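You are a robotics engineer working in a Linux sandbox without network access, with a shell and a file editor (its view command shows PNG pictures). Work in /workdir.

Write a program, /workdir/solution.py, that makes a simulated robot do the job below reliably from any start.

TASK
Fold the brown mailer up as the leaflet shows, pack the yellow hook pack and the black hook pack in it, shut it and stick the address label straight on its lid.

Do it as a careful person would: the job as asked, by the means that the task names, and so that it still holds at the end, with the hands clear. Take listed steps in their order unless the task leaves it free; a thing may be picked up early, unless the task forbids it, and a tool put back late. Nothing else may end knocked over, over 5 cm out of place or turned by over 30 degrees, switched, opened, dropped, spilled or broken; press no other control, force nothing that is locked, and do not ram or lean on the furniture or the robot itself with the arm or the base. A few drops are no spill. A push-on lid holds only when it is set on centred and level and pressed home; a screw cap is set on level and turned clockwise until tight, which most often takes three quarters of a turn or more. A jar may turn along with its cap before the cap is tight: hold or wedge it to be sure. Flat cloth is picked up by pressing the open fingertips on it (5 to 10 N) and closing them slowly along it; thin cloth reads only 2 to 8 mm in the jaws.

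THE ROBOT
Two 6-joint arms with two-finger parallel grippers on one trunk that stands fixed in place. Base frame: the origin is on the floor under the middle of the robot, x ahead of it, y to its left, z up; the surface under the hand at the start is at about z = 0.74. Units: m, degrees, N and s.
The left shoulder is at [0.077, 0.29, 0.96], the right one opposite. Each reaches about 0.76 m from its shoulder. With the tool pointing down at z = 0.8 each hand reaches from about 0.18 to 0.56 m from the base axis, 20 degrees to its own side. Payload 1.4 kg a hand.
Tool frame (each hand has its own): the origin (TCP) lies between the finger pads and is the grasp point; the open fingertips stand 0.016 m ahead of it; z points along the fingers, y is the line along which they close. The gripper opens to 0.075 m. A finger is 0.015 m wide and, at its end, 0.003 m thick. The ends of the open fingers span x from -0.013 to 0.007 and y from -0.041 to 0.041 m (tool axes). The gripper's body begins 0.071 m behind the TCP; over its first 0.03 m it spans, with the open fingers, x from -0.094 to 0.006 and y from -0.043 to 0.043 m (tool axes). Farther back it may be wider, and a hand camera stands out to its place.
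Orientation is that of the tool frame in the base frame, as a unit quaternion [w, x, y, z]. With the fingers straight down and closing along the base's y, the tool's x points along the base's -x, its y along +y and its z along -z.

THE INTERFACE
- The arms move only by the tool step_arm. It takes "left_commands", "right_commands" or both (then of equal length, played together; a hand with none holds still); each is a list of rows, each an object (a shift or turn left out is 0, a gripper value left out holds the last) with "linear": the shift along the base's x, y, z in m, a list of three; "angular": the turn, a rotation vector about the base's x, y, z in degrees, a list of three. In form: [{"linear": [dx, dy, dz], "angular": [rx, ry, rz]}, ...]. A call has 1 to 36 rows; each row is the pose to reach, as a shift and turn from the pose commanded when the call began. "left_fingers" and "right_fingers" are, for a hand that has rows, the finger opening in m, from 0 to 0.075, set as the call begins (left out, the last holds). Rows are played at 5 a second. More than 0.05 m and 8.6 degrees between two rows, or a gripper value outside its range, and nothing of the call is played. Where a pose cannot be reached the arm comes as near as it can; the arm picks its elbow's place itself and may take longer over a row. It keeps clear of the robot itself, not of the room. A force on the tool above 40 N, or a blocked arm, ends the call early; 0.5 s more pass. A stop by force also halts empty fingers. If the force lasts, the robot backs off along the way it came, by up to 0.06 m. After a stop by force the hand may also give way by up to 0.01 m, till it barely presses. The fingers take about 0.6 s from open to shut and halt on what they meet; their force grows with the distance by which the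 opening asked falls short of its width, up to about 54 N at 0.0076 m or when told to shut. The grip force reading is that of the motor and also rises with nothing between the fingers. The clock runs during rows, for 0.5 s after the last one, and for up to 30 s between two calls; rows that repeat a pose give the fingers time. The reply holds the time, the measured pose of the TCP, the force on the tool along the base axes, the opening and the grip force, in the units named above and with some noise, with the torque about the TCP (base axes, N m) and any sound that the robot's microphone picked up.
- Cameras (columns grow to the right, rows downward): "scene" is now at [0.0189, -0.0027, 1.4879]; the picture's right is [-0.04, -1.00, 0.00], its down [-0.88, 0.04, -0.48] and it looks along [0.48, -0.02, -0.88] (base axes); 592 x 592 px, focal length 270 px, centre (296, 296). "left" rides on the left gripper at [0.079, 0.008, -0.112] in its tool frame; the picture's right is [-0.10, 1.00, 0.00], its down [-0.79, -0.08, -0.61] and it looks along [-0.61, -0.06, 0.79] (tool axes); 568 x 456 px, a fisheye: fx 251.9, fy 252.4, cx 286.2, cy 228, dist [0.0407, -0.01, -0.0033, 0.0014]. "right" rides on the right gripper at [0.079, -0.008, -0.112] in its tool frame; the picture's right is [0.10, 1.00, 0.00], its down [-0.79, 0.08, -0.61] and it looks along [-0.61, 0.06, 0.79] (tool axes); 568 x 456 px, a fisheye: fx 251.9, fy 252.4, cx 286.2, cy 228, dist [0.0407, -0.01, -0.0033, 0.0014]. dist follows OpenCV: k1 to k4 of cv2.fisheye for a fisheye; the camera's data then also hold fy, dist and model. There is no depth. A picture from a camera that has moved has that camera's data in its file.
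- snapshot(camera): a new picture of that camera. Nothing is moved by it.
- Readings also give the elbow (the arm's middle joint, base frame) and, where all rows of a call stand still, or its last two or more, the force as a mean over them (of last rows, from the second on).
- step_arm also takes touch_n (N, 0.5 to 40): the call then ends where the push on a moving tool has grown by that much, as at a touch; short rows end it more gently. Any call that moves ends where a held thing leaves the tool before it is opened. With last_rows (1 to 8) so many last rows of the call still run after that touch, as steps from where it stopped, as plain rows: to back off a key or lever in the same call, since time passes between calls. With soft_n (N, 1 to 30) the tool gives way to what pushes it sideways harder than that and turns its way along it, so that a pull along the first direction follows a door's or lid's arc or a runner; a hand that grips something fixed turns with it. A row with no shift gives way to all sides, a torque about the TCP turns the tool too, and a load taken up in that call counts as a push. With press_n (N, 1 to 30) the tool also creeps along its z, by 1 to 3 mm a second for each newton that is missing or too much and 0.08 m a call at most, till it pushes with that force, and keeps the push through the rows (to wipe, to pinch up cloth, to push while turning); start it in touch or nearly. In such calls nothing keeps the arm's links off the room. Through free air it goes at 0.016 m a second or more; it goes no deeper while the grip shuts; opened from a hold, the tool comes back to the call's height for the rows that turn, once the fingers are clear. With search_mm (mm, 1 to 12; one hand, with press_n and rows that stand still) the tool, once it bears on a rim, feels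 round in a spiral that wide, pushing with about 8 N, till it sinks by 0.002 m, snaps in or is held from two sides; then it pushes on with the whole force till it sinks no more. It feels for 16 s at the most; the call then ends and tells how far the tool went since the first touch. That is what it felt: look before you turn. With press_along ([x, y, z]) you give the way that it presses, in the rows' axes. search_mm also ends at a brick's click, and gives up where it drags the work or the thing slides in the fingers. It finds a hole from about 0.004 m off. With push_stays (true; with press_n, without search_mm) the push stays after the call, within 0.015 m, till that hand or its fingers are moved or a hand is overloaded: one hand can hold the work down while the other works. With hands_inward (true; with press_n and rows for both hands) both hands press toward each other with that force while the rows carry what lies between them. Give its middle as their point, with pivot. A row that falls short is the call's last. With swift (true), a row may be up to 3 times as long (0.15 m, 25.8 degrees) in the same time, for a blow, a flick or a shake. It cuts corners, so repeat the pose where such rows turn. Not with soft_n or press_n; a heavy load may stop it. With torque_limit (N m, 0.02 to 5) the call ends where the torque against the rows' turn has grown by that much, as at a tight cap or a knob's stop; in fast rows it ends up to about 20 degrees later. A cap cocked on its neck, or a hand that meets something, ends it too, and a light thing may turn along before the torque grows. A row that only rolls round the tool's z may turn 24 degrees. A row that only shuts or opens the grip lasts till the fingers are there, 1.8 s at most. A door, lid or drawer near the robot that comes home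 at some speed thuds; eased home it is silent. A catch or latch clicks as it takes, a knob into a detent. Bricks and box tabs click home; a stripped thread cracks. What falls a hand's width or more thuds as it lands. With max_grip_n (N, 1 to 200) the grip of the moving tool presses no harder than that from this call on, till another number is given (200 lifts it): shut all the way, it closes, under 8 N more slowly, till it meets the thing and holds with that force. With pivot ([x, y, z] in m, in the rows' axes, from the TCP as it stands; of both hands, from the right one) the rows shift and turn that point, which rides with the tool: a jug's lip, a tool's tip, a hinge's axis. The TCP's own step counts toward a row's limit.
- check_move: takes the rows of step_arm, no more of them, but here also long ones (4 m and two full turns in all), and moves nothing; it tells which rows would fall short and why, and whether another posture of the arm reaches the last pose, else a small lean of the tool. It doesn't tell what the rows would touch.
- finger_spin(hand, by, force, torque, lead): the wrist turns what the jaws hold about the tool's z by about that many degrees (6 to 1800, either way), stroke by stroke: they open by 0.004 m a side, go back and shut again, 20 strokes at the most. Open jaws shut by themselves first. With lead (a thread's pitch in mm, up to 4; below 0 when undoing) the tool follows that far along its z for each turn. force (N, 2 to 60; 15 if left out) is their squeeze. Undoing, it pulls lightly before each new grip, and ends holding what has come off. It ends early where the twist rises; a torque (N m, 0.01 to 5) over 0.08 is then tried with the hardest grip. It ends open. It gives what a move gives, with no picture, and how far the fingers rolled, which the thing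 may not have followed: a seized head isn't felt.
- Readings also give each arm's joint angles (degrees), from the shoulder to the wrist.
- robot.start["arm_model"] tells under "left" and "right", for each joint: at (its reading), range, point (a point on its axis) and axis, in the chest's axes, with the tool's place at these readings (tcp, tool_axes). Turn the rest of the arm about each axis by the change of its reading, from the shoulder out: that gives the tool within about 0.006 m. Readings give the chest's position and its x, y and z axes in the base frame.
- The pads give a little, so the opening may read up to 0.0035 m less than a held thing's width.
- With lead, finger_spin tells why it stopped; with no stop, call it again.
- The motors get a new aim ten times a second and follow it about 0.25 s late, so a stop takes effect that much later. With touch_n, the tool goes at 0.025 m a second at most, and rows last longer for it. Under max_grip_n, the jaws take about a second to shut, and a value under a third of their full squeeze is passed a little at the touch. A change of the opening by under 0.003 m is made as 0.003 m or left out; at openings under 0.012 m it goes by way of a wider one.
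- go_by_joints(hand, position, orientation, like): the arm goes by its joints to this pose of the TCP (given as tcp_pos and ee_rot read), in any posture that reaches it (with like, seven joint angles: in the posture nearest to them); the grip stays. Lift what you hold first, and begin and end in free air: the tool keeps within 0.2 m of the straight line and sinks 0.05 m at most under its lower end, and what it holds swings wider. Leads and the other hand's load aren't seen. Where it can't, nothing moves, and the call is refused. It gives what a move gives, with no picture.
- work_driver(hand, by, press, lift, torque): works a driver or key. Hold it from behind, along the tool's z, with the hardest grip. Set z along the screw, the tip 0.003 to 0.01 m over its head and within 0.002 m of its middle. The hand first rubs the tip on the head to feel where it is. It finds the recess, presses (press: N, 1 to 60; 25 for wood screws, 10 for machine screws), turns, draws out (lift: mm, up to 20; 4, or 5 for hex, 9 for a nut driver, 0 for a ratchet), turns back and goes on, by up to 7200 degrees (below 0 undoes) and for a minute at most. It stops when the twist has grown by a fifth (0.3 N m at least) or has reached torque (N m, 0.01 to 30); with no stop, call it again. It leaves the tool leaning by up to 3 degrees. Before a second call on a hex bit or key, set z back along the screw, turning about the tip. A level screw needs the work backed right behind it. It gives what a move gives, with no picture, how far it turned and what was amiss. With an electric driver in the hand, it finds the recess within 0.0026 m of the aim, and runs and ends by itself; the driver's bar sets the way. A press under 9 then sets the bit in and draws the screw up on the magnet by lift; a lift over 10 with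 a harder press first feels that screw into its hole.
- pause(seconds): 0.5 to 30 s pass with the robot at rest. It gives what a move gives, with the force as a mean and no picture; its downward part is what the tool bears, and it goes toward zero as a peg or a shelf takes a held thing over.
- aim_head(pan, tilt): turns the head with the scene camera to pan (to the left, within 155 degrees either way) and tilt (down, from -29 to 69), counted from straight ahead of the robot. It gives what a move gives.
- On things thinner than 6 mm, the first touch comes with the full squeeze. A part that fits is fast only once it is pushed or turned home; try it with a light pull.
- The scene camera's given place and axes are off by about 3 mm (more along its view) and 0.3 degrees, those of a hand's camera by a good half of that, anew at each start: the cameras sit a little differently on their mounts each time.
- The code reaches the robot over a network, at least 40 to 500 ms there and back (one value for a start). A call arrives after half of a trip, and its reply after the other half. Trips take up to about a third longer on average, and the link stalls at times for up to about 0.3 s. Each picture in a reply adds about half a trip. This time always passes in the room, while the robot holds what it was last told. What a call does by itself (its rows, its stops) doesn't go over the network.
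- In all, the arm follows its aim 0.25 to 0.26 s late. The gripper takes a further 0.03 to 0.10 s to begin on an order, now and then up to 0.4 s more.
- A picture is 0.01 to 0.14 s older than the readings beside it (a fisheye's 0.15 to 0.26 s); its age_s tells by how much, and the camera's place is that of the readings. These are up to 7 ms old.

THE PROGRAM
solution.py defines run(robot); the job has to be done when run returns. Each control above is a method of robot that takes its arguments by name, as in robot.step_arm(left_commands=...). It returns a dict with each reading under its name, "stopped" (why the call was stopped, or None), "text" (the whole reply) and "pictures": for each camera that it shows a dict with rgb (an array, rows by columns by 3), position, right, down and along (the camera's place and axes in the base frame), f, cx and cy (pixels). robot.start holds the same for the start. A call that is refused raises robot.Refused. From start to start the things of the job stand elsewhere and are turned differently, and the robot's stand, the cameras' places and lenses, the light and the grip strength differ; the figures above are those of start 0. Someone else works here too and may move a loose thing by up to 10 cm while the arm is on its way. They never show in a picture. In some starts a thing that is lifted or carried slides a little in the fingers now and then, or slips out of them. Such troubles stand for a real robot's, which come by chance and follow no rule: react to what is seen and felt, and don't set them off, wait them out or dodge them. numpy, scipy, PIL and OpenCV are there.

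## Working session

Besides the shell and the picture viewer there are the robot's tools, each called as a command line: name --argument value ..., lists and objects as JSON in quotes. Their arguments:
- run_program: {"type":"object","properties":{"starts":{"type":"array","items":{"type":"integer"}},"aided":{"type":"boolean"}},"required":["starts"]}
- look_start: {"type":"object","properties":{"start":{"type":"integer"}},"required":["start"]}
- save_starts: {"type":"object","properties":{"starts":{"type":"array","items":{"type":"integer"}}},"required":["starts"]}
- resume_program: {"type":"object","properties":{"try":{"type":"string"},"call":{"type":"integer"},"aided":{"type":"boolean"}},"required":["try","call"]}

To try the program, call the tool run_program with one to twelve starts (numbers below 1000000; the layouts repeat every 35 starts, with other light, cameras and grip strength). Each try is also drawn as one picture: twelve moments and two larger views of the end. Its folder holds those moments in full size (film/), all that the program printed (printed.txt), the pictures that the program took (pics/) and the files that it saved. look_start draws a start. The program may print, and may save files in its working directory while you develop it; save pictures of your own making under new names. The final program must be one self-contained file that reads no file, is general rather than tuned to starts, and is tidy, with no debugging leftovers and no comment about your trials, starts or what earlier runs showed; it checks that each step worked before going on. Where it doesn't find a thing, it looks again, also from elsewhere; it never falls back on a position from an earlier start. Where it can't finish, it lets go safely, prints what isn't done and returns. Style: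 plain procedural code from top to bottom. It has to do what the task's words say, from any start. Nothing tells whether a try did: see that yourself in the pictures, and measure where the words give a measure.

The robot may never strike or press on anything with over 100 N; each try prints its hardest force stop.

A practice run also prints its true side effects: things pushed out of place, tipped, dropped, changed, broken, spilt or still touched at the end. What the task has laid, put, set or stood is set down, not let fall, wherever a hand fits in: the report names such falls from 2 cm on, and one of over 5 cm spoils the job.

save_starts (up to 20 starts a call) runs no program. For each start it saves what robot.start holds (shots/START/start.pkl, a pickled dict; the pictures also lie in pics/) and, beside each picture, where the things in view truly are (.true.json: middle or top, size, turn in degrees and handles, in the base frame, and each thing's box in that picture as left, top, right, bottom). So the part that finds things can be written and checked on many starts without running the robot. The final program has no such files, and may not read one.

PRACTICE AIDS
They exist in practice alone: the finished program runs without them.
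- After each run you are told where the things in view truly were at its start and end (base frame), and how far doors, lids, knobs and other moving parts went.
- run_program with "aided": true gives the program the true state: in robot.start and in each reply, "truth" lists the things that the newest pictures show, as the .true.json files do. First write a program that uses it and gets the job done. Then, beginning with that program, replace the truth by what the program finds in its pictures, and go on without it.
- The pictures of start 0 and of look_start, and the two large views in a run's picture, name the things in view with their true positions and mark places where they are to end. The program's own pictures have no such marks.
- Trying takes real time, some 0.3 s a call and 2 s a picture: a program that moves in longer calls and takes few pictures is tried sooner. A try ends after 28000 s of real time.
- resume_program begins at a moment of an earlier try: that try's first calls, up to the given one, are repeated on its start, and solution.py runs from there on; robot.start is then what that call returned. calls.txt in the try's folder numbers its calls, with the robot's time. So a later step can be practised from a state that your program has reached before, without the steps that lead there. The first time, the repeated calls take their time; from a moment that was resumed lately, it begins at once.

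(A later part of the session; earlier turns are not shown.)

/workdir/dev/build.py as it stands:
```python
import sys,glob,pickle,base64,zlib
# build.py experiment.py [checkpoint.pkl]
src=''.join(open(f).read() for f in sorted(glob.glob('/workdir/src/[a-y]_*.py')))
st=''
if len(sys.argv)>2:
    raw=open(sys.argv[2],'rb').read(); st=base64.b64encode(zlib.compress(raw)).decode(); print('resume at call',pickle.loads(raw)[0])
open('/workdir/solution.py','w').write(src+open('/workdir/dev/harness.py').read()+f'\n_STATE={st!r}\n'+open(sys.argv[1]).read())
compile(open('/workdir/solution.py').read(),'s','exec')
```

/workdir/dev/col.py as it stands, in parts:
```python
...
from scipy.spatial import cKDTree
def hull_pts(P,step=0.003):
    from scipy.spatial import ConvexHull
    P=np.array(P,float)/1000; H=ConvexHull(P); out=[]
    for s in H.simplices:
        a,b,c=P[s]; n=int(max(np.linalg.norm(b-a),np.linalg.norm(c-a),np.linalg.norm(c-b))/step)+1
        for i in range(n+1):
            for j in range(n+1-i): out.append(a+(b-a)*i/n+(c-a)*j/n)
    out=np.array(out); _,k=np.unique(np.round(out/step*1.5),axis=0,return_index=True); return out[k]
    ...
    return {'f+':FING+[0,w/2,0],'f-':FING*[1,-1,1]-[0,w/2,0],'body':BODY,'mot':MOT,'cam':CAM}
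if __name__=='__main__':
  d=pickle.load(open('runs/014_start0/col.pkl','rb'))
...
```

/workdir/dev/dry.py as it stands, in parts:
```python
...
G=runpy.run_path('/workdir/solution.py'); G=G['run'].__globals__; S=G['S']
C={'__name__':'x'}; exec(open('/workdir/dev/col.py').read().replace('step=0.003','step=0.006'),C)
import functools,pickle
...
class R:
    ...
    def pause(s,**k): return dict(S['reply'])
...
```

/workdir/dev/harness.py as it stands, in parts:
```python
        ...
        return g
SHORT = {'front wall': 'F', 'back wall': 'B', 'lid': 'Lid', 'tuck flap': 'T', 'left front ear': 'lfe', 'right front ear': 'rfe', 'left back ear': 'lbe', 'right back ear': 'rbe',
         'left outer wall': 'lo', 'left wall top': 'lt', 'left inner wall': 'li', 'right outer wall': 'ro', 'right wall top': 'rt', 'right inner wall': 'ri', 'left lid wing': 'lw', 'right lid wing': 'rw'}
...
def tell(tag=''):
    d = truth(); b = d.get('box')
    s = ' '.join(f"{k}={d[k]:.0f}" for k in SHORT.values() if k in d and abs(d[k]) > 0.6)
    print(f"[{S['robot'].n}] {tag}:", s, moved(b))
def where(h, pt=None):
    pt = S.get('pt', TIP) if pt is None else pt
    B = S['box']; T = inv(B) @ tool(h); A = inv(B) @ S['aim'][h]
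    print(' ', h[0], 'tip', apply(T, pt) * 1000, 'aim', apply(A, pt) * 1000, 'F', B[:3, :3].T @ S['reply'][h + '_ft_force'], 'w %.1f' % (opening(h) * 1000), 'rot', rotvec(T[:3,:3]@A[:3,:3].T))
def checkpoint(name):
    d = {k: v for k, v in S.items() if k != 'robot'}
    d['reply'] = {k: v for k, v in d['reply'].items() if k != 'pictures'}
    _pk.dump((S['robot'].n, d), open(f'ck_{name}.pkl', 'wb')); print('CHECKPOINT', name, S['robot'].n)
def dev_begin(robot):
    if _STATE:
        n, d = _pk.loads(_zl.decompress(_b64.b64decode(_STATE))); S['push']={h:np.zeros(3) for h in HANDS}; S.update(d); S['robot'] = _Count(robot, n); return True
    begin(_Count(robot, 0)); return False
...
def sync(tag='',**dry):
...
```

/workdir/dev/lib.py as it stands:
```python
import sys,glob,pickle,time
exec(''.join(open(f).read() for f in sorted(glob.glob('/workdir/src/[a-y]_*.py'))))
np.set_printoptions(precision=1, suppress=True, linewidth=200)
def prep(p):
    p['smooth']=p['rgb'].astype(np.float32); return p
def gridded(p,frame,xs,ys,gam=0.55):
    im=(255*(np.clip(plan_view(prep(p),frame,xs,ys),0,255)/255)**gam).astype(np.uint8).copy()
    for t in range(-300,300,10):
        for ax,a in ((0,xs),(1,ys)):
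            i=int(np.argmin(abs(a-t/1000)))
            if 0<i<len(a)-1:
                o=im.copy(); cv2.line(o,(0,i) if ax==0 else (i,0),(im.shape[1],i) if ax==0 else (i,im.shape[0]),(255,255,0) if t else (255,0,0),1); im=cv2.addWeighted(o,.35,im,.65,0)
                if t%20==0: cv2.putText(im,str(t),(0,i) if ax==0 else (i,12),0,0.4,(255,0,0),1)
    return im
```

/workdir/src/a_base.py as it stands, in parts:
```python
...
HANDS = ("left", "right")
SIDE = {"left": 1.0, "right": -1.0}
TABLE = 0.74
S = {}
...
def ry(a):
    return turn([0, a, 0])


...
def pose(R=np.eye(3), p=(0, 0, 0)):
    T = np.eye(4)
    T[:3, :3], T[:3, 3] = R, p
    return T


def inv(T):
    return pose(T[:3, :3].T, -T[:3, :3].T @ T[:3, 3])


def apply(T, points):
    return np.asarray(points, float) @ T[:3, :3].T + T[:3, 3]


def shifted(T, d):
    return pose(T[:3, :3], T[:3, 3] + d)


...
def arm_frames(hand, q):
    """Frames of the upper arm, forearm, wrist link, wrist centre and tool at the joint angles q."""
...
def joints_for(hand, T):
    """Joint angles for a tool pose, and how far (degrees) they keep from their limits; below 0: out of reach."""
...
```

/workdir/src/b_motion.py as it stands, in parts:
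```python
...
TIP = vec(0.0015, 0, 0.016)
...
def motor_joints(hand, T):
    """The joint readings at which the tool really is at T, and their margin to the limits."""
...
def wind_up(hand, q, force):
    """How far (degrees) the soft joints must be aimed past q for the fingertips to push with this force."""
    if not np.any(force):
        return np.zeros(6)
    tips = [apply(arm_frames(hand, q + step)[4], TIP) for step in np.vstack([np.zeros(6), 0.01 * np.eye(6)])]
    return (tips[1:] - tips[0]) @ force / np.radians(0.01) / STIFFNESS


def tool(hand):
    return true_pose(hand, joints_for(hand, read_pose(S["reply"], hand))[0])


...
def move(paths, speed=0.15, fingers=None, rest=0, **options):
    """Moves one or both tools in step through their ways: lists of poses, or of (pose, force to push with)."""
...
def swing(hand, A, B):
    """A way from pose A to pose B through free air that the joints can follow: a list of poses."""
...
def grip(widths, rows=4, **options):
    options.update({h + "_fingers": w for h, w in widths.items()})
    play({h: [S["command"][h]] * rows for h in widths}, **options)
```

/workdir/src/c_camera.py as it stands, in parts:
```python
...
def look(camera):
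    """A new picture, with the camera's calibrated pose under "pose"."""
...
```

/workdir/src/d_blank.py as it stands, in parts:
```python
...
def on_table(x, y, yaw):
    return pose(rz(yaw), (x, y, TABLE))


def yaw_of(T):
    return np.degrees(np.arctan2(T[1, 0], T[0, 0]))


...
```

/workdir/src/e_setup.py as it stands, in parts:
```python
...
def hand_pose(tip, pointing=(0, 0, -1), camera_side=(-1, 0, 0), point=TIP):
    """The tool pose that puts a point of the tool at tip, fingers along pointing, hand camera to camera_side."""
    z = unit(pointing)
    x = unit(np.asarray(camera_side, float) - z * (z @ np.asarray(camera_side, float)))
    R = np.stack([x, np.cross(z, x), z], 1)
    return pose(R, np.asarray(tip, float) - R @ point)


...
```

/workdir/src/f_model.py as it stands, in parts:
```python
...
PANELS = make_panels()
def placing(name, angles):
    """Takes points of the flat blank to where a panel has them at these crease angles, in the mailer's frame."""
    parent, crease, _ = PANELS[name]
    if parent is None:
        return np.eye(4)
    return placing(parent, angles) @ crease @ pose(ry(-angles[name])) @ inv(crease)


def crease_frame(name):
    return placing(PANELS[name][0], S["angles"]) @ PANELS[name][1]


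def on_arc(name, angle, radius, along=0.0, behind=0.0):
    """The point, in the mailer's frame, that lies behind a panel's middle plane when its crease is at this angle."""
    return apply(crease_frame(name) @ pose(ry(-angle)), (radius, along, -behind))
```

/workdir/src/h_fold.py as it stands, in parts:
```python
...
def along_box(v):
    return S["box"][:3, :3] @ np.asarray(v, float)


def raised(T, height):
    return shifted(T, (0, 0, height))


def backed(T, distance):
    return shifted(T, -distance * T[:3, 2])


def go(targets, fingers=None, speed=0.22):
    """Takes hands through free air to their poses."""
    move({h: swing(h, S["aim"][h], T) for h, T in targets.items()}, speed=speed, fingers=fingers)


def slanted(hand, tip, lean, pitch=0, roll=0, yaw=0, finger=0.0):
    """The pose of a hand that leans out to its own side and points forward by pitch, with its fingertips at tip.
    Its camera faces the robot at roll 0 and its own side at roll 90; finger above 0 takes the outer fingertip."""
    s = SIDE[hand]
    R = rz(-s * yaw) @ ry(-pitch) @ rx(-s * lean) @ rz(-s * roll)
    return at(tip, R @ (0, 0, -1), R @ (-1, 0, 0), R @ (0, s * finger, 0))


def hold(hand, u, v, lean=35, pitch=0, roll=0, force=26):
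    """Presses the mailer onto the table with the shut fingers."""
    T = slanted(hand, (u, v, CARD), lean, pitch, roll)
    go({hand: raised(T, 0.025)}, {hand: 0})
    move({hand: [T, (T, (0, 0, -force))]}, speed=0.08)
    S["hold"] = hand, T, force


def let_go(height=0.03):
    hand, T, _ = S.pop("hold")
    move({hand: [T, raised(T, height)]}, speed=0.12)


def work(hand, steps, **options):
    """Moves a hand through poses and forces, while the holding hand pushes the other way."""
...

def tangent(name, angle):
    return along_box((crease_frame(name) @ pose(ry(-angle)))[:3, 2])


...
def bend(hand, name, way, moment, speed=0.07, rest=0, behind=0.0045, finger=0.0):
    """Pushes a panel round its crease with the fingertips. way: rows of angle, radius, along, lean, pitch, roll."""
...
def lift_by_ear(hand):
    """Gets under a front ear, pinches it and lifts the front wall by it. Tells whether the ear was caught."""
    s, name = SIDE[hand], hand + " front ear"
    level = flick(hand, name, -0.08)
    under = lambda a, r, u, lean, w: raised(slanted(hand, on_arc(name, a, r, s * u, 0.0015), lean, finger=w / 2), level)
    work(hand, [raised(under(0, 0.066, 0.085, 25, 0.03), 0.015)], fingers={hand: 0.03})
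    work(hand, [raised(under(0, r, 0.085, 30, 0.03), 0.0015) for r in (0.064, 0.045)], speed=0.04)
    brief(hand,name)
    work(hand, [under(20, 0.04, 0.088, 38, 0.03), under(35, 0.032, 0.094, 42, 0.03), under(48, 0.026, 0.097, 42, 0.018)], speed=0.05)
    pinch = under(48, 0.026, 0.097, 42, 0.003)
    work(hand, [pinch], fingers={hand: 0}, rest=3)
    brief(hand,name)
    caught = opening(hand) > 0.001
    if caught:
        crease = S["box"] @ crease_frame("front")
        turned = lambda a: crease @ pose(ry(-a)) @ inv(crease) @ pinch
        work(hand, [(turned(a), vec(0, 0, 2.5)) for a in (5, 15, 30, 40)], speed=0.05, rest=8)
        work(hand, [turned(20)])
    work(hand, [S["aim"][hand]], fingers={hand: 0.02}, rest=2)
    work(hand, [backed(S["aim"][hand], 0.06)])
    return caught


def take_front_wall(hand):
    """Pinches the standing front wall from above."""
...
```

```bash
cd /workdir; cat dev/col.py; cat > dev/att.py <<'EOF'
# attitude search: from att import *; best(hand, tip, angles, ...)
import sys,glob,pickle,itertools,functools,numpy as np,cv2
exec(''.join(open(f).read() for f in sorted(glob.glob('/workdir/src/[a-y]_*.py'))))
np.set_printoptions(precision=1, suppress=True, linewidth=200)
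_C={'__name__':'x'}; exec(open('/workdir/dev/col.py').read().replace('step=0.003','step=0.005'),_C)
PART=functools.lru_cache(None)(lambda h,w:_C['parts'](h,w))
S.update(error={h:np.zeros(20) for h in HANDS},box=on_table(0.39,0,0),angles={n:0. for n in PANELS})
LONG={'F':'front','B':'back','Lid':'lid','T':'flap',**{a[0]+k:f'{a} {n}' for a in HANDS for k,n in dict(fe='front ear',be='back ear',o='outer',t='top',i='inner',w='wing').items()}}
def setang(**k): S['angles'].update({LONG[a]:v for a,v in k.items()})
def _poly(Q,ol):
    a=ol[:,:2]; b=np.roll(a,-1,0); d=b-a; t=np.clip(((Q[:,None,:2]-a)*d).sum(-1)/((d*d).sum(-1)+1e-12),0,1)
    e=np.linalg.norm(Q[:,None,:2]-a-t[...,None]*d,axis=-1).min(1)
    y=Q[:,None,1]; cr=((a[:,1]>y)!=(b[:,1]>y))&(Q[:,None,0]<a[:,0]+(y-a[:,1])*d[:,0]/(d[:,1]+1e-15))
    return np.where(cr.sum(1)%2,0,e)
def gaps(h,T,w=0,near=0.014,skip=()):
    out=[]; Tb=inv(S['box'])@T; tips=apply(Tb,[TIP+[0,w/2,0],TIP-[0,w/2,0]])
    fr={n:inv(placing(n,S['angles'])) for n in PANELS if n not in skip}
    for part,P0 in PART(h,round(float(w),3)).items():
        W=apply(T,P0); out.append((1000*np.maximum(W[:,0]-0.162,W[:,2]-0.856).min(),part,'plate'))
        P=apply(Tb,P0); P=P[np.linalg.norm(P[:,None]-tips,axis=-1).min(1)>near]
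        out.append((P[:,2].min()*1000,part,'table'))
        for n,F in fr.items():
            ol=PANELS[n][2]; Q=apply(F,P); Q=Q[abs(Q[:,2]-0.0015)<0.03]
            Q=Q[np.all((Q[:,:2]>ol[:,:2].min(0)-.03)&(Q[:,:2]<ol[:,:2].max(0)+.03),1)]
            if len(Q): out.append((1000*np.hypot(_poly(Q,ol),Q[:,2]-0.0015).min()-1.5,part,n))
    return sorted(out)
def margin(h,f,spread=((0,0,0),(0.02,0,4),(-0.015,0,-4))):
    B=S['box']; m=[]
    for dx,dy,da in spread:
        S['box']=on_table(B[0,3]+dx,B[1,3]+dy,yaw_of(B)+da); m.append(joints_for(h,f())[1])
    S['box']=B; return min(m)
def best(h,tip,leans,pitches,rolls,yaws=(0,),w=0,finger=0.,n=4,skip=(),near=0.014,cap=8):
    res=[]
    for a in itertools.product(leans,pitches,rolls,yaws):
        f=lambda:slanted(h,tip,*a,finger=finger); m=margin(h,f)
        if m<-3: res.append((m-50,a,m,None,None)); continue
        g=gaps(h,f(),w,near,skip); res.append((min(m,cap)+min(g[0][0],cap)+3*min(m,g[0][0],cap)+0.01*(m+g[0][0]),a,m,g[0],joints_for(h,f())[0]))
    res.sort(key=lambda r:-r[0]); print('tip',np.array(tip)*1000)
    for sc,a,m,g,q in res[:n]: print('  ',a,'margin %.0f'%m,'' if g is None else 'gap %.0f %s/%s'%g,'' if q is None else np.round(q))
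EOF
cat > /tmp/t.py <<'EOF'
import sys; sys.path.insert(0,'/workdir/dev')
from att import *
for tip in [(0.177,-0.16,0.014),(0.15,-0.16,0.014),(0.128,-0.05,0.014)]:
    best('right',tip,[55,65,72],[0,10,20],[-30,0,30],[-10,0,12,25],skip=PANELS,cap=12)
EOF
python3 /tmp/t.py
```

```text
exec(open('/workdir/dev/lib.py').read())
import re
from scipy.spatial import cKDTree
def hull_pts(P,step=0.003):
    from scipy.spatial import ConvexHull
    P=np.array(P,float)/1000; H=ConvexHull(P); out=[]
    for s in H.simplices:
        a,b,c=P[s]; n=int(max(np.linalg.norm(b-a),np.linalg.norm(c-a),np.linalg.norm(c-b))/step)+1
        for i in range(n+1):
            for j in range(n+1-i): out.append(a+(b-a)*i/n+(c-a)*j/n)
    out=np.array(out); _,k=np.unique(np.round(out/step*1.5),axis=0,return_index=True); return out[k]
FING=hull_pts([(7,0,16),(-4,0,16),(7,3,16),(-4,3,16),(7,8,-10),(-45,0,-17),(-45,5,-17),(-90,0,-40),(-90,5,-40),(7,25,-52),(7,0,-71),(7,25,-71),(-90,0,-71),(-90,10,-71)])
BODY=hull_pts([(x,y,z) for x in(-94,6) for y in(-43,43) for z in(-71,-101)])
MOT=hull_pts([(-44+30*np.cos(a),30*np.sin(a),z) for a in np.arange(0,6.28,.5) for z in(-101,-190)])
def parts(h,w):
    CAM=hull_pts([(79+x,8*SIDE[h]+y,-112+z) for x in(-17,17) for y in(-17,17) for z in(-17,17)])
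    return {'f+':FING+[0,w/2,0],'f-':FING*[1,-1,1]-[0,w/2,0],'body':BODY,'mot':MOT,'cam':CAM}
if __name__=='__main__':
  d=pickle.load(open('runs/014_start0/col.pkl','rb'))
  res=[];free=[]
  for L,Lr,wl,wr,Ts,txt in d:
    m=re.search(r'\(row (\d+): the arm would meet the other',txt)
    pl={k:cKDTree(apply(Lr,v)) for k,v in parts('left',wl).items()}; pr=parts('right',wr)
    def dist(T):
        return min((t.query(apply(T,v))[0].min()*1000,a,b) for a,t in pl.items() for b,v in pr.items())
    if m:
        i=int(m.group(1))-3
        if i<1: continue
        res.append((round(dist(Ts[i-1])[0]),round(dist(Ts[i])[0]),*dist(Ts[i])[1:],wl,wr))
    elif 'every' in txt: free.append(round(dist(Ts[-1])[0]))
  for r in sorted(res,key=lambda r:(r[2],r[3],r[0])): print(*r,end=' | ')
  print(sorted(free))
tip [ 177. -160.   14.]
   (55, 20, 0, -10) margin 34 gap 14 f-/table [-1. 61. 81.  7. 39. 14.]
   (55, 20, -30, -10) margin 32 gap 13 f-/table [-3. 64. 80.  7. 38. 41.]
   (55, 10, 0, -10) margin 11 gap 15 f-/table [-1. 67. 67. 24. 37. 14.]
   (55, 10, 30, -10) margin 21 gap 9 cam/table [  0.  63.  72.  22.  38. -13.]
tip [ 150. -160.   14.]
   (55, 20, 0, -10) margin 36 gap 14 f-/table [-1. 57. 91.  2. 39. 14.]
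   (55, 20, -30, -10) margin 35 gap 13 f-/table [-3. 60. 90.  1. 38. 41.]
   (55, 10, 0, -10) margin 32 gap 15 f-/table [-1. 62. 79. 18. 37. 14.]
   (55, 20, 0, 0) margin 25 gap 14 f-/table [-1. 63. 75. 23. 35. -2.]
tip [128. -50.  14.]
   (55, 20, 0, -10) margin 43 gap 14 f-/table [ 13.  55.  98. -16.  47.  30.]
   (55, 20, -30, -10) margin 42 gap 13 f-/table [ 11.  57.  99. -18.  46.  58.]
   (55, 10, 0, -10) margin 40 gap 15 f-/table [12. 58. 90. -3. 44. 32.]
   (55, 0, 30, -10) margin 37 gap 14 f-/table [13. 60. 81. 10. 41.  6.]
```

```bash
cd /workdir; cat > /tmp/t.py <<'EOF'
import sys; sys.path.insert(0,'/workdir/dev')
from att import *
setang(F=55)
for th,r,v in [(20,.075,-.068),(35,.075,-.068),(55,.075,-.068),(55,.068,-.072),(70,.07,-.068),(90,.065,-.068)]:
    setang(B=th); print(th,end=' ')
    best('right',on_arc('back',th,r,v,0.006),[45,55,65,75,85],[-20,-10,0],[-40,-20,0,20],[-10,0,10,20,30],n=3,cap=7)
EOF
time python3 /tmp/t.py
```

```text
20 tip [129.  -68.   21.5]
   (55, 0, -20, -10) margin 36 gap -1 f+/right wing [ 8. 63. 81. 12. 39. 50.]
   (45, 0, 20, -10) margin 28 gap -1 f+/lid [13. 59. 74. 26. 49. 11.]
   (55, 0, 20, -10) margin 36 gap -1 f-/right wing [10. 60. 80. 14. 40. 13.]
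35 tip [121.4 -68.   39.6]
   (75, 0, 0, 0) margin 11 gap -1 f+/right wing [ 6. 71. 70. 17. 16. 23.]
   (55, -10, 20, -10) margin 21 gap -1 f+/right wing [10. 62. 71. 29. 36. 14.]
   (85, -20, 20, -10) margin 10 gap -1 f+/right wing [  6.  73.  89. -54.  15.  72.]
55 tip [104.4 -68.   59.5]
   (65, -10, 20, -10) margin 24 gap -1 f+/right wing [ 8. 56. 87. 10. 28. 21.]
   (75, -10, -20, -10) margin 16 gap -1 f+/right wing [  6.  62.  95. -18.  20.  73.]
   (45, 0, 0, -10) margin 41 gap -1 f+/right wing [12. 51. 84. 25. 49. 30.]
55 tip [100.4 -72.   53.8]
   (75, 0, -20, 0) margin 13 gap -1 f+/right wing [ 6. 67. 79. 14. 16. 41.]
   (65, -10, 20, -10) margin 24 gap -1 f+/right wing [ 8. 56. 88. 10. 28. 20.]
   (65, 0, 0, 0) margin 23 gap -1 f+/right wing [ 8. 62. 77. 26. 26. 17.]
70 tip [ 86.1 -68.   65.2]
   (75, -20, 0, 0) margin 9 gap -1 f+/right wing [ 7. 69. 71. 35. 14. 27.]
   (75, 0, 0, -10) margin 18 gap -1 f-/right wing [  7.  55. 104. -26.  22.  49.]
   (75, 0, -20, -10) margin 18 gap -1 f+/right wing [  6.  57. 104. -28.  22.  69.]
90 tip [ 62.5 -68.   66.5]
   (55, -20, 20, 0) margin 7 gap 1 f+/lid [11. 63. 64. 56. 33. -1.]
   (65, -20, 20, 0) margin 19 gap 1 f+/right wing [ 9. 62. 73. 45. 23.  2.]
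   (65, 0, 0, 10) margin 17 gap 1 f+/right wing [ 9. 63. 71. 48. 25. -1.]
real	0m7.210s
user	0m7.214s
sys	0m0.076s
```

```bash
cd /workdir; cat > dev/x7.py <<'EOF'
def run(robot):
    dev_begin(robot); robot=S['robot']
    hand,holder='right','left'; s=SIDE[hand]
    under=lambda v:slanted(hand,(0.14,v,0.008),64,10,0,-5)
    go({hand:raised(under(-0.16),0.04)},{hand:0})
    G=take_front_wall(holder); where(holder); sync('pinched')
    move({holder:raised(G,0.055)},speed=0.08,rest=2); tell('lifted'); look(hand); look('scene')
    move({hand:[under(-0.16),under(-0.075)]},speed=0.1); where(hand); tell('under')
    move({holder:G},speed=0.08); grip({holder:0.03},2); move({holder:backed(G,0.05)}); sync('down',B=8); look(hand)
    hold(holder,-0.025,0.035,25,25,90); sync('held')
    al=s*0.068
    A=(60,0.078,al,66,0,0,3); B=(90,0.074,al,55,0,0,10); C=(120,0.066,s*0.055,42,0,0,5); D=(150,0.055,s*0.05,35,0,0,-5)
    bend(hand,'back',[(8,0.083,s*0.075,64,10,0,-5),(35,0.08,al,68,0,0,0),A],0.2); where(hand); tell(60); look(hand)
    bend(hand,'back',[A,B],0.2); where(hand); tell(90)
    bend(hand,'back',[B,C],0.25); where(hand); tell(120); look(hand)
    bend(hand,'back',[C,D],0.35,rest=20); where(hand); tell(150); look(hand); look('scene')
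    bend(hand,'back',[D,C,B,(75,0.076,al,60,0,0,5)],0.0); tell('back')
    move({hand:backed(S['aim'][hand],0.09)}); let_go(0.09); sync('rel',B=85); look('scene')
    checkpoint('b')
EOF
python3 dev/build.py dev/x7.py runs/036_start0/ck_a.pkl && python3 dev/dry.py
```

```text
resume at call 67
dry ok  gap {'back': 8}: f-/right wing -1, f+/right wing -1, f+/lid 2, f-/lid 3
  gap {'back': 22}: f+/right wing -1, f-/right wing -1, f+/lid -1, HOLD body/front 3
  gap {'back': 35}: f+/right wing -1, f-/right wing -1, f+/lid -0, f-/lid 1
  gap {'back': 48}: f+/right wing -1, f-/right wing -1, f+/lid -1, f-/lid 1
  gap {'back': 60}: f+/right wing -1, f-/right wing -1, f+/lid -1, f-/lid 1
  gap {'back': 60}: f+/right wing -1, f-/right wing -1, f+/lid -1, f-/lid 1
  gap {'back': 75}: f-/right wing -1, f+/right wing -1, f+/lid -0, f-/lid 0
  gap {'back': 90}: f+/lid -1, f+/right wing -1, f-/right wing -1, f-/lid 0
  gap {'back': 90}: f+/lid -1, f+/right wing -1, f-/right wing -1, f-/lid 0
  gap {'back': 105}: f-/lid -1, f+/lid 1, f-/right wing 1, HOLD body/front 3
  gap {'back': 120}: f-/lid 0, HOLD body/front 3, f+/lid 4, f-/right wing 4
  gap {'back': 120}: f-/lid 0, HOLD body/front 3, f+/lid 4, f-/right wing 4
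  gap {'back': 135}: HOLD body/lid -1, HOLD mot/flap -1, HOLD body/flap -1, HOLD mot/lid -1
  gap {'back': 150}: HOLD body/flap -1, HOLD f-/lid -1, HOLD f+/lid -1, HOLD body/lid -1
  gap {'back': 150}: HOLD body/flap -1, HOLD f-/lid -1, HOLD f+/lid -1, HOLD body/lid -1
  gap {'back': 135}: HOLD body/lid -1, HOLD mot/flap -1, HOLD body/flap -1, HOLD mot/lid -1
  gap {'back': 120}: f-/lid 0, HOLD body/front 3, f+/lid 4, f-/right wing 4
  gap {'back': 105}: f-/lid -1, f+/lid 1, f-/right wing 1, HOLD body/front 3
  gap {'back': 90}: f+/lid -1, f+/right wing -1, f-/right wing -1, f-/lid 0
  gap {'back': 75}: f+/right wing -1, f-/right wing -1, f+/lid -0, body/right wing -0
```

resume_program --try "036_start0" --call 67 --aided true

```text
start 0: the program ran to its end; ended at 183 s after 26 calls; force stops 5, the hardest at 47 N; side effects: sample box front is still touched; picture: runs/037_start0/film.png
truly, at the start (base frame, m): brown mailer middle [0.391, 0.018, 0.741], turned -100.0 degrees; hook pack middle [0.32, 0.259, 0.749], turned -74.0 degrees; brown mailer inside top [0.395, 0.017, 0.743], turned -100.0 degrees; hook pack middle [0.467, 0.33, 0.749], turned 12.0 degrees; address label middle [0.5, -0.372, 0.815], turned -109.0 degrees; brown mailer right front ear middle [0.287, -0.075, 0.741], turned to -0.0 degrees (shut 90.0, open 0.0); brown mailer right outer wall middle [0.37, -0.099, 0.741], turned to -0.0 degrees (shut 90.0, open 0.0); brown mailer right wall top middle [0.364, -0.133, 0.741], turned to 0.0 degrees (shut 90.0, open 0.0); brown mailer right inner wall middle [0.358, -0.165, 0.741], turned to 0.0 degrees (shut 90.0, open 0.0); brown mailer front wall middle [0.306, 0.033, 0.741], turned to 0.0 degrees (shut 90.0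, open 0.0); brown mailer right back ear middle [0.456, -0.106, 0.741], turned to 0.0 degrees (shut 90.0, open 0.0); brown mailer left front ear middle [0.327, 0.141, 0.741], turned to -0.0 degrees (shut 90.0, open 0.0); brown mailer back wall middle [0.477, 0.002, 0.741], turned to -0.0 degrees (shut 90.0, open 0.0); brown mailer left outer wall middle [0.413, 0.135, 0.741], turned to -0.0 degrees (shut 90.0, open 0.0); brown mailer left wall top middle [0.419, 0.168, 0.741], turned to 0.0 degrees (shut 90.0, open 0.0); brown mailer left inner wall middle [0.425, 0.201, 0.741], turned to 0.0 degrees (shut 90.0, open 0.0)
truly, at the end (base frame, m): brown mailer middle [0.425, 0.027, 0.77], turned -99.0 degrees; hook pack middle [0.32, 0.259, 0.749], turned -73.0 degrees; brown mailer inside top [0.429, 0.026, 0.771], turned -99.0 degrees; hook pack middle [0.467, 0.33, 0.749], turned 12.0 degrees; address label middle [0.5, -0.372, 0.815], turned -109.0 degrees; brown mailer front wall middle [0.361, 0.036, 0.807], turned to 65.5 degrees (shut 90.0, open 0.0); brown mailer right front ear middle [0.354, -0.072, 0.809], turned to 21.1 degrees (shut 90.0, open 0.0); brown mailer left front ear middle [0.378, 0.145, 0.806], turned to -0.8 degrees (shut 90.0, open 0.0); brown mailer right outer wall middle [0.407, -0.091, 0.771], turned to 0.2 degrees (shut 90.0, open 0.0); brown mailer right wall top middle [0.402, -0.124, 0.771], turned to 0.3 degrees (shut 90.0, open 0.0); brown mailer right inner wall middle [0.397, -0.157, 0.771], turned to 0.1 degrees (shut 90.0, open 0.0); brown mailer right back ear middle [0.492, -0.095, 0.759], turned to 0.0 degrees (shut 90.0, open 0.0); brown mailer left outer wall middle [0.443, 0.144, 0.77], turned to 0.0 degrees (shut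 90.0, open 0.0); brown mailer left wall top middle [0.448, 0.178, 0.771], turned to 0.6 degrees (shut 90.0, open 0.0); brown mailer back wall middle [0.51, 0.014, 0.759], turned to 1.5 degrees (shut 90.0, open 0.0); brown mailer left inner wall middle [0.453, 0.211, 0.771], turned to 0.8 degrees (shut 90.0, open 0.0)
truly, parts that move: brown mailer right front ear turns from 90 (shut) to 0 (open) degrees: -0 at the start, -0 to 48.7 on the way, 21.1 at the end; brown mailer right outer wall turns from 90 (shut) to 0 (open) degrees: -0 at the start, -3.7 to 1.1 on the way, 0.2 at the end; brown mailer right wall top turns from 90 (shut) to 0 (open) degrees: 0 at the start, 0 to 3.1 on the way, 0.3 at the end; brown mailer right inner wall turns from 90 (shut) to 0 (open) degrees: 0 at the start, 0 to 0.1 on the way, 0.1 at the end; brown mailer front wall turns from 90 (shut) to 0 (open) degrees: 0 at the start, 0 to 104.3 on the way, 65.5 at the end; brown mailer right back ear turns from 90 (shut) to 0 (open) degrees: 0 at the start, 0 to 1.3 on the way, 0 at the end; brown mailer left front ear turns from 90 (shut) to 0 (open) degrees: -0 at the start, -0.8 to 0.1 on the way, -0.8 at the end; brown mailer back wall turns from 90 (shut) to 0 (open) degrees: -0 at the start, -0 to 1.5 on the way, 1.5 at the end
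  l tip [-72.6  30.1  29. ] aim [-72.9  30.   29. ] F [-0.9  2.3  2.3] w 2.0 rot [-0.2 -0.2 -0. ]
[71] pinched: F=59 rfe=21 lo=1 rt=1 
[72] lifted: F=51 rfe=21 lo=1 rt=1 | box [0.382, 0.011, 0.785] -3.0 t9
  ! 75 the right wrist leant on something, up to 7 N
  r tip [137.6 -79.8   4.6] aim [140. -75.   8.] F [ 0.4 -2.8 -0.4] w 0.0 rot [-0.3  0.9 -0.4]
[75] under: F=50 Lid=2 rfe=21 lo=1 ro=-1 rw=-2 | box [0.389, 0.027, 0.782] 0.0 t10
[78] down: F=58 rbe=1 lo=2 lt=2 ro=1 rw=1 | box [0.398, 0.022, 0.745] 1.0 t2
  ! 81 stopped in row 9 (left hand): the arm was blocked (hand on something outside); the commanded pose is now the measured one
[81] held: F=81 lfe=-1 rfe=21 | box [0.421, 0.027, 0.742] -8.0 t0
  ! 82 stopped in row 8 (left hand): the force on the tool passed its limit at 42 N (the readings are from after the stop); the commanded pose is now the measured one
  r tip [141.8 -79.   14.9] aim [141.8 -79.   14.9] F [ 1.2  0.9 -1.2] w 0.0 rot [0. 0. 0.]
[82] 60: F=77 B=1 lfe=-1 rfe=21 | box [0.424, 0.024, 0.742] -8.0 t1
  ! 84 stopped in row 7 (left hand): the force on the tool passed its limit at 47 N (the readings are from after the stop); the commanded pose is now the measured one
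  r tip [101.3 -68.3  60. ] aim [101.3 -68.3  60. ] F [-0.9 -0.5 -0.2] w 0.0 rot [0. 0. 0.]
[84] 90: F=78 B=1 lfe=-1 rfe=21 
  ! 85 stopped in row 8 (left hand): the force on the tool passed its limit at 41 N (the readings are from after the stop); the commanded pose is now the measured one
  r tip [ 52.9 -65.9  67.6] aim [ 52.9 -65.9  67.6] F [-0.2  0.1  0.9] w 0.0 rot [0. 0. 0.]
[85] 120: F=77 B=1 lfe=-1 rfe=21 | box [0.424, 0.023, 0.743] -8.0 t1
  ! 87 stopped in row 8 (left hand): the force on the tool passed its limit at 45 N (the readings are from after the stop); the commanded pose is now the measured one
  r tip [  5.6 -62.9  47.5] aim [  5.6 -62.9  47.5] F [-3.7 -1.5  0.7] w 0.0 rot [0. 0. 0.]
[87] 150: F=77 B=1 lfe=-1 rfe=21 li=1 
  ! 90 stopped in row 8 (left hand): the force on the tool passed its limit at 47 N (the readings are from after the stop); the commanded pose is now the measured one
[90] back: F=77 B=1 lfe=-1 rfe=21 li=1 
[92] rel: F=66 B=2 lfe=-1 rfe=21 li=1 | box [0.425, 0.027, 0.77] -9.0 t8
CHECKPOINT b 93
```

```bash
cd /workdir; C=285,280,110 python3 dev/show.py 037 all 0:6
```

```text
6
```

View /workdir/dev/m.png

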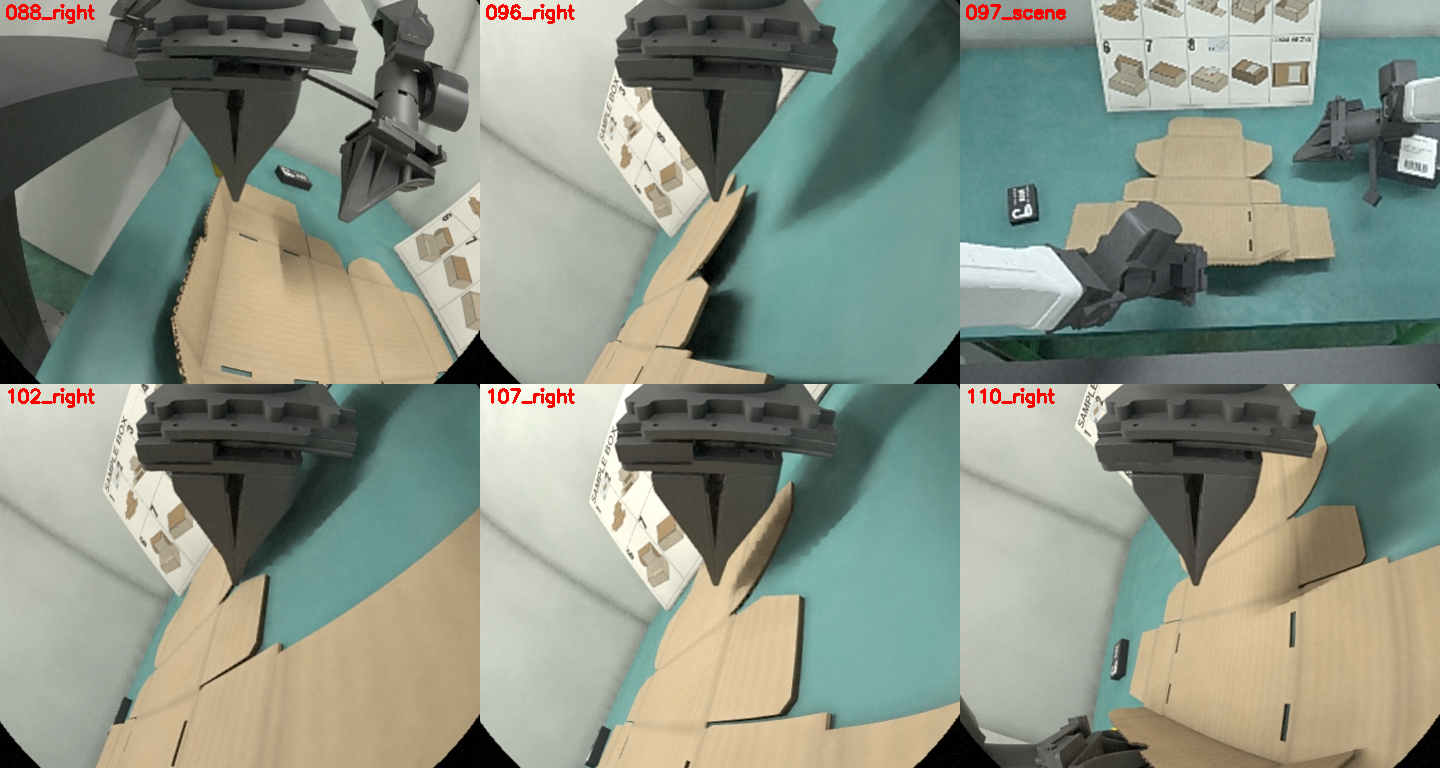

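```bash
cd /workdir; cat > /tmp/t.py <<'EOF'
import sys; sys.path.insert(0,'/workdir/dev')
from att import *
setang(F=55)
def W(beta,u,th,phi,e):
    setang(B=th,Lid=phi-th,rw=e)
    G=hand_pose((u,-0.088,0.0015),(np.sin(np.radians(beta)),np.cos(np.radians(beta)),0),(-1,0,0))
    return S['box']@placing('right wing',S['angles'])@G
for beta,u in [(0,0.18),(-10,0.17),(10,0.185)]:
  for th,phi in [(22,22),(60,50),(100,70),(150,75),(150,90),(150,105)]:
    print(beta,u,th,phi,end=': ')
    for e in (15,30,45,60):
        m=margin('right',lambda:W(beta,u,th,phi,e)); g=gaps('right',W(beta,u,th,phi,e),0.003,skip=('right wing','lid'))[0]
        print(f'e{e} m{m:.0f} g{g[0]:.0f}{g[1]}/{g[2][:7]} q6={joints_for("right",W(beta,u,th,phi,e))[0][5]:.0f}',end=' | ')
    print()
EOF
time python3 /tmp/t.py
```

```text
0 0.18 22 22: e15 m-2 g19cam/table q6=13 | e30 m21 g34f+/flap q6=11 | e45 m30 g33f+/flap q6=12 | e60 m31 g32f+/flap q6=15 | 
0 0.18 60 50: e15 m14 g34f+/flap q6=9 | e30 m31 g34f+/flap q6=8 | e45 m47 g33f+/flap q6=10 | e60 m47 g32f+/flap q6=13 | 
0 0.18 100 70: e15 m14 g34f+/flap q6=6 | e30 m17 g34f+/flap q6=5 | e45 m19 g33f+/flap q6=7 | e60 m21 g29cam/right f q6=9 | 
0 0.18 150 75: e15 m-5 g0cam/right i q6=5 | e30 m-9 g8cam/right i q6=5 | e45 m-10 g19cam/table q6=6 | e60 m-3 g17cam/right f q6=8 | 
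0 0.18 150 90: e15 m-26 g-0cam/table q6=-0 | e30 m-38 g-0cam/table q6=-0 | e45 m-46 g0cam/table q6=-0 | e60 m-44 g0cam/table q6=-0 | 
0 0.18 150 105: e15 m-46 g-12cam/table q6=-5 | e30 m-62 g-21cam/table q6=-5 | e45 m-71 g-29cam/table q6=-7 | e60 m-72 g-35cam/table q6=-10 | 
-10 0.17 22 22: e15 m-59 g27cam/table q6=-17 | e30 m-30 g31f+/flap q6=-4 | e45 m-16 g31f+/flap q6=4 | e60 m-13 g30f+/flap q6=10 | 
-10 0.17 60 50: e15 m17 g32f+/flap q6=-17 | e30 m32 g31f+/flap q6=-4 | e45 m49 g31f+/flap q6=3 | e60 m56 g30f+/flap q6=10 | 
-10 0.17 100 70: e15 m18 g32f+/flap q6=-18 | e30 m33 g31f+/flap q6=-6 | e45 m28 g31f+/flap q6=1 | e60 m27 g30f+/flap q6=8 | 
-10 0.17 150 75: e15 m18 g11cam/right i q6=-18 | e30 m19 g21cam/right i q6=-6 | e45 m14 g31f+/flap q6=1 | e60 m14 g30cam/right f q6=8 | 
-10 0.17 150 90: e15 m8 g8cam/right i q6=-21 | e30 m-11 g8cam/right i q6=-10 | e45 m-20 g11cam/table q6=-4 | e60 m-19 g11cam/table q6=1 | 
-10 0.17 150 105: e15 m-18 g-1cam/right i q6=-26 | e30 m-43 g-8cam/table q6=-15 | e45 m-55 g-16cam/table q6=-10 | e60 m-56 g-22cam/table q6=-8 | 
10 0.185 22 22: e15 m17 g10cam/table q6=39 | e30 m31 g35f+/flap q6=25 | e45 m48 g35f+/flap q6=20 | e60 m51 g34f+/flap q6=19 | 
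10 0.185 60 50: e15 m11 g19cam/right i q6=34 | e30 m26 g35f+/flap q6=21 | e45 m35 g35f+/flap q6=16 | e60 m39 g34f+/flap q6=15 | 
10 0.185 100 70: e15 m-18 g15cam/right i q6=30 | e30 m-11 g27cam/right i q6=17 | e45 m-6 g31cam/right f q6=12 | e60 m0 g13cam/right f q6=10 | 
10 0.185 150 75: e15 m-38 g-14cam/table q6=28 | e30 m-36 g-5cam/table q6=15 | e45 m-37 g3cam/table q6=10 | e60 m-31 g4cam/right f q6=8 | 
10 0.185 150 90: e15 m-55 g-19cam/table q6=24 | e30 m-59 g-19cam/table q6=11 | e45 m-65 g-19cam/table q6=4 | e60 m-64 g-19cam/table q6=-1 | 
10 0.185 150 105: e15 m-70 g-28cam/table q6=20 | e30 m-76 g-37cam/table q6=6 | e45 m-81 g-44cam/table q6=-3 | e60 m-82 g-49cam/table q6=-11 | 
real	0m1.497s
user	0m1.268s
sys	0m0.203s
```

```bash
cd /workdir; python3 - <<'EOF'
import re
p='src/h_fold.py'; s=open(p).read()
s=s.replace('''def slanted(''','''def hop(hand, T, over=0.085, width=None):
    """Takes a hand to a pose by way of a height above the table, with its fingertips."""
    high = lambda A: raised(A, max(0, TABLE + over - apply(A, TIP)[2]))
    start = high(S["aim"][hand])
    move({hand: [start] + swing(hand, start, high(T)) + [T]}, speed=0.22, fingers=None if width is None else {hand: width})


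def slanted(''',1)
s=s.replace('''    go({hand: raised(T, 0.025)}, {hand: 0})
    move({hand: [T, (T,''','''    hop(hand, raised(T, 0.025), width=0)
    move({hand: [T, (T,''')
s=s.replace('''def tangent(''','''def insist(hand, limit, rounds=2, rest=2):
    """Pushes harder, up to a limit, till the fingertips are where they are aimed."""
    for _ in range(rounds):
        q = motor_joints(hand, S["aim"][hand])[0]
        tip = lambda force: apply(arm_frames(hand, q + wind_up(hand, q, force))[4], TIP)
        give = np.stack([tip(0.1 * axis) - tip(np.zeros(3)) for axis in np.eye(3)], 1) / 0.1
        error = apply(S["aim"][hand], TIP) - apply(tool(hand), TIP)
        if np.linalg.norm(error) < 0.0015:
            return
        push = S["push"][hand] + np.linalg.solve(give, error)
        work(hand, [(S["aim"][hand], push * min(1, limit / np.linalg.norm(push)))], rest=rest)


def tangent(''',1)
open(p,'w').write(s)
EOF
cat > dev/x7.py <<'EOF'
def run(robot):
    dev_begin(robot); robot=S['robot']
    hand,holder='right','left'; s=SIDE[hand]
    flat=hand_pose((0.18,-0.09,0.0015),(-0.05,1,0),(-1,0,0))
    def W(th,phi,e): return S['box']@placing('right wing',{**S['angles'],'back':th,'lid':phi-th,'right wing':e})@flat
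    el=lambda a:np.sign(a)*min(abs(a),8+0.37*abs(a))
    def step(th,phi,e): return W(th,phi,e),(0.0044*el(th)-0.004*el(phi-th))/0.061*tangent('back',th)
    fork=raised(W(0,0,24),0.05)
    hop(hand,shifted(fork,along_box((0,-0.075,0.01))),width=0.06)
    G=take_front_wall(holder); sync('pinched')
    C=S['box']@crease_frame('front'); up=raised(C@pose(ry(11))@inv(C)@G,0.05)
    move({holder:[raised(G,0.02),up]},speed=0.08,rest=2); tell('lifted'); look(hand)
    move({hand:fork},speed=0.1); tell('fork'); grip({hand:0}); S['pt']=TIP; where(hand); tell('pinch'); look(hand)
    move({holder:G,hand:W(24,24,28)},speed=0.08); grip({holder:0.03},2); tell('down'); move({holder:backed(G,0.045)}); tell('free')
    hold(holder,-0.02,-0.0,25,22,90); S['angles']['back']=24; tell('held'); S['pt']=TIP
    work(hand,[step(*a) for a in [(24,24,28),(42,38,35),(60,50,40)]],speed=0.07); where(hand); tell(60)
    work(hand,[step(*a) for a in [(80,58,43),(100,65,45)]],speed=0.07); where(hand); tell(100); look(hand)
    work(hand,[step(*a) for a in [(117,68,45),(133,70,45),(150,72,45)]],speed=0.07,rest=2); where(hand); tell(150)
    insist(hand,11); where(hand); tell(150); print(S['push'][hand]); robot.pause(seconds=4); look('scene')
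    work(hand,[W(*a) for a in [(133,70,45),(117,68,45),(100,65,45),(85,60,35)]],speed=0.07); tell('back')
    grip({hand:0.04},2); tell('open')
    move({hand:backed(S['aim'][hand],0.06)}); let_go(0.09); sync('rel',B=85); look('scene')
    checkpoint('b')
EOF
python3 dev/build.py dev/x7.py runs/036_start0/ck_a.pkl && python3 dev/dry.py
```

```text
resume at call 67Traceback (most recent call last):
  File "/workdir/dev/dry.py", line 70, in <module>
    with contextlib.redirect_stdout(io.StringIO()): G['run'](R())
                                                    ~~~~~~~~^^^^^
  File "/workdir/solution.py", line 769, in run
    hop(hand,shifted(fork,along_box((0,-0.075,0.01))),width=0.06)
    ~~~^^^^^^^^^^^^^^^^^^^^^^^^^^^^^^^^^^^^^^^^^^^^^^^^^^^^^^^^^^
  File "/workdir/solution.py", line 559, in hop
    move({hand: [start] + swing(hand, start, high(T)) + [T]}, speed=0.22, fingers=None if width is None else {hand: width})
    ~~~~^^^^^^^^^^^^^^^^^^^^^^^^^^^^^^^^^^^^^^^^^^^^^^^^^^^^^^^^^^^^^^^^^^^^^^^^^^^^^^^^^^^^^^^^^^^^^^^^^^^^^^^^^^^^^^^^^^^
  File "/workdir/solution.py", line 218, in move
    raise Failed(f"the {hand} arm cannot reach its pose")
<run_path>.Failed: the right arm cannot reach its pose
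```

```bash
cd /workdir; cat dev/plans.py; python3 dev/plans.py 0 1 2 3 4 5 6 7 8 9 10 11 12 13 14 15 16 17 18 19; python3 -c "
import cv2;print(cv2.imread('/workdir/dev/m.png').shape)"
```

```text
exec(open('/workdir/dev/lib.py').read())
import sys
ims=[]
for k in [int(a) for a in sys.argv[1:]]:
    st=pickle.load(open(f'/workdir/shots/{k}/start.pkl','rb')); p=dict(st['pictures']['scene']); p['pose']=camera_pose(p); p['smooth']=p['rgb'].astype(np.float32)
    xs=np.arange(0.95,0.0,-0.004); ys=np.arange(0.75,-0.55,-0.004)
    im=plan_view(p,pose(p=(0,0,TABLE)),xs,ys)[...,::-1].clip(0,255).astype(np.uint8).copy()
    for x in(0.2,0.4,0.6,0.8): cv2.line(im,(0,int((0.95-x)/0.004)),(12,int((0.95-x)/0.004)),(0,0,255))
    cv2.drawMarker(im,(int(0.75/0.004),int(0.55/0.004)),(0,0,255),0,10)
    cv2.putText(im,str(k),(15,18),0,0.6,(0,0,255),2); ims.append(im)
n=5
while len(ims)%n: ims.append(ims[0]*0)
cv2.imwrite('/workdir/dev/m.png',np.vstack([np.hstack(ims[i:i+n]) for i in range(0,len(ims),n)]))
(952, 1625, 3)
```

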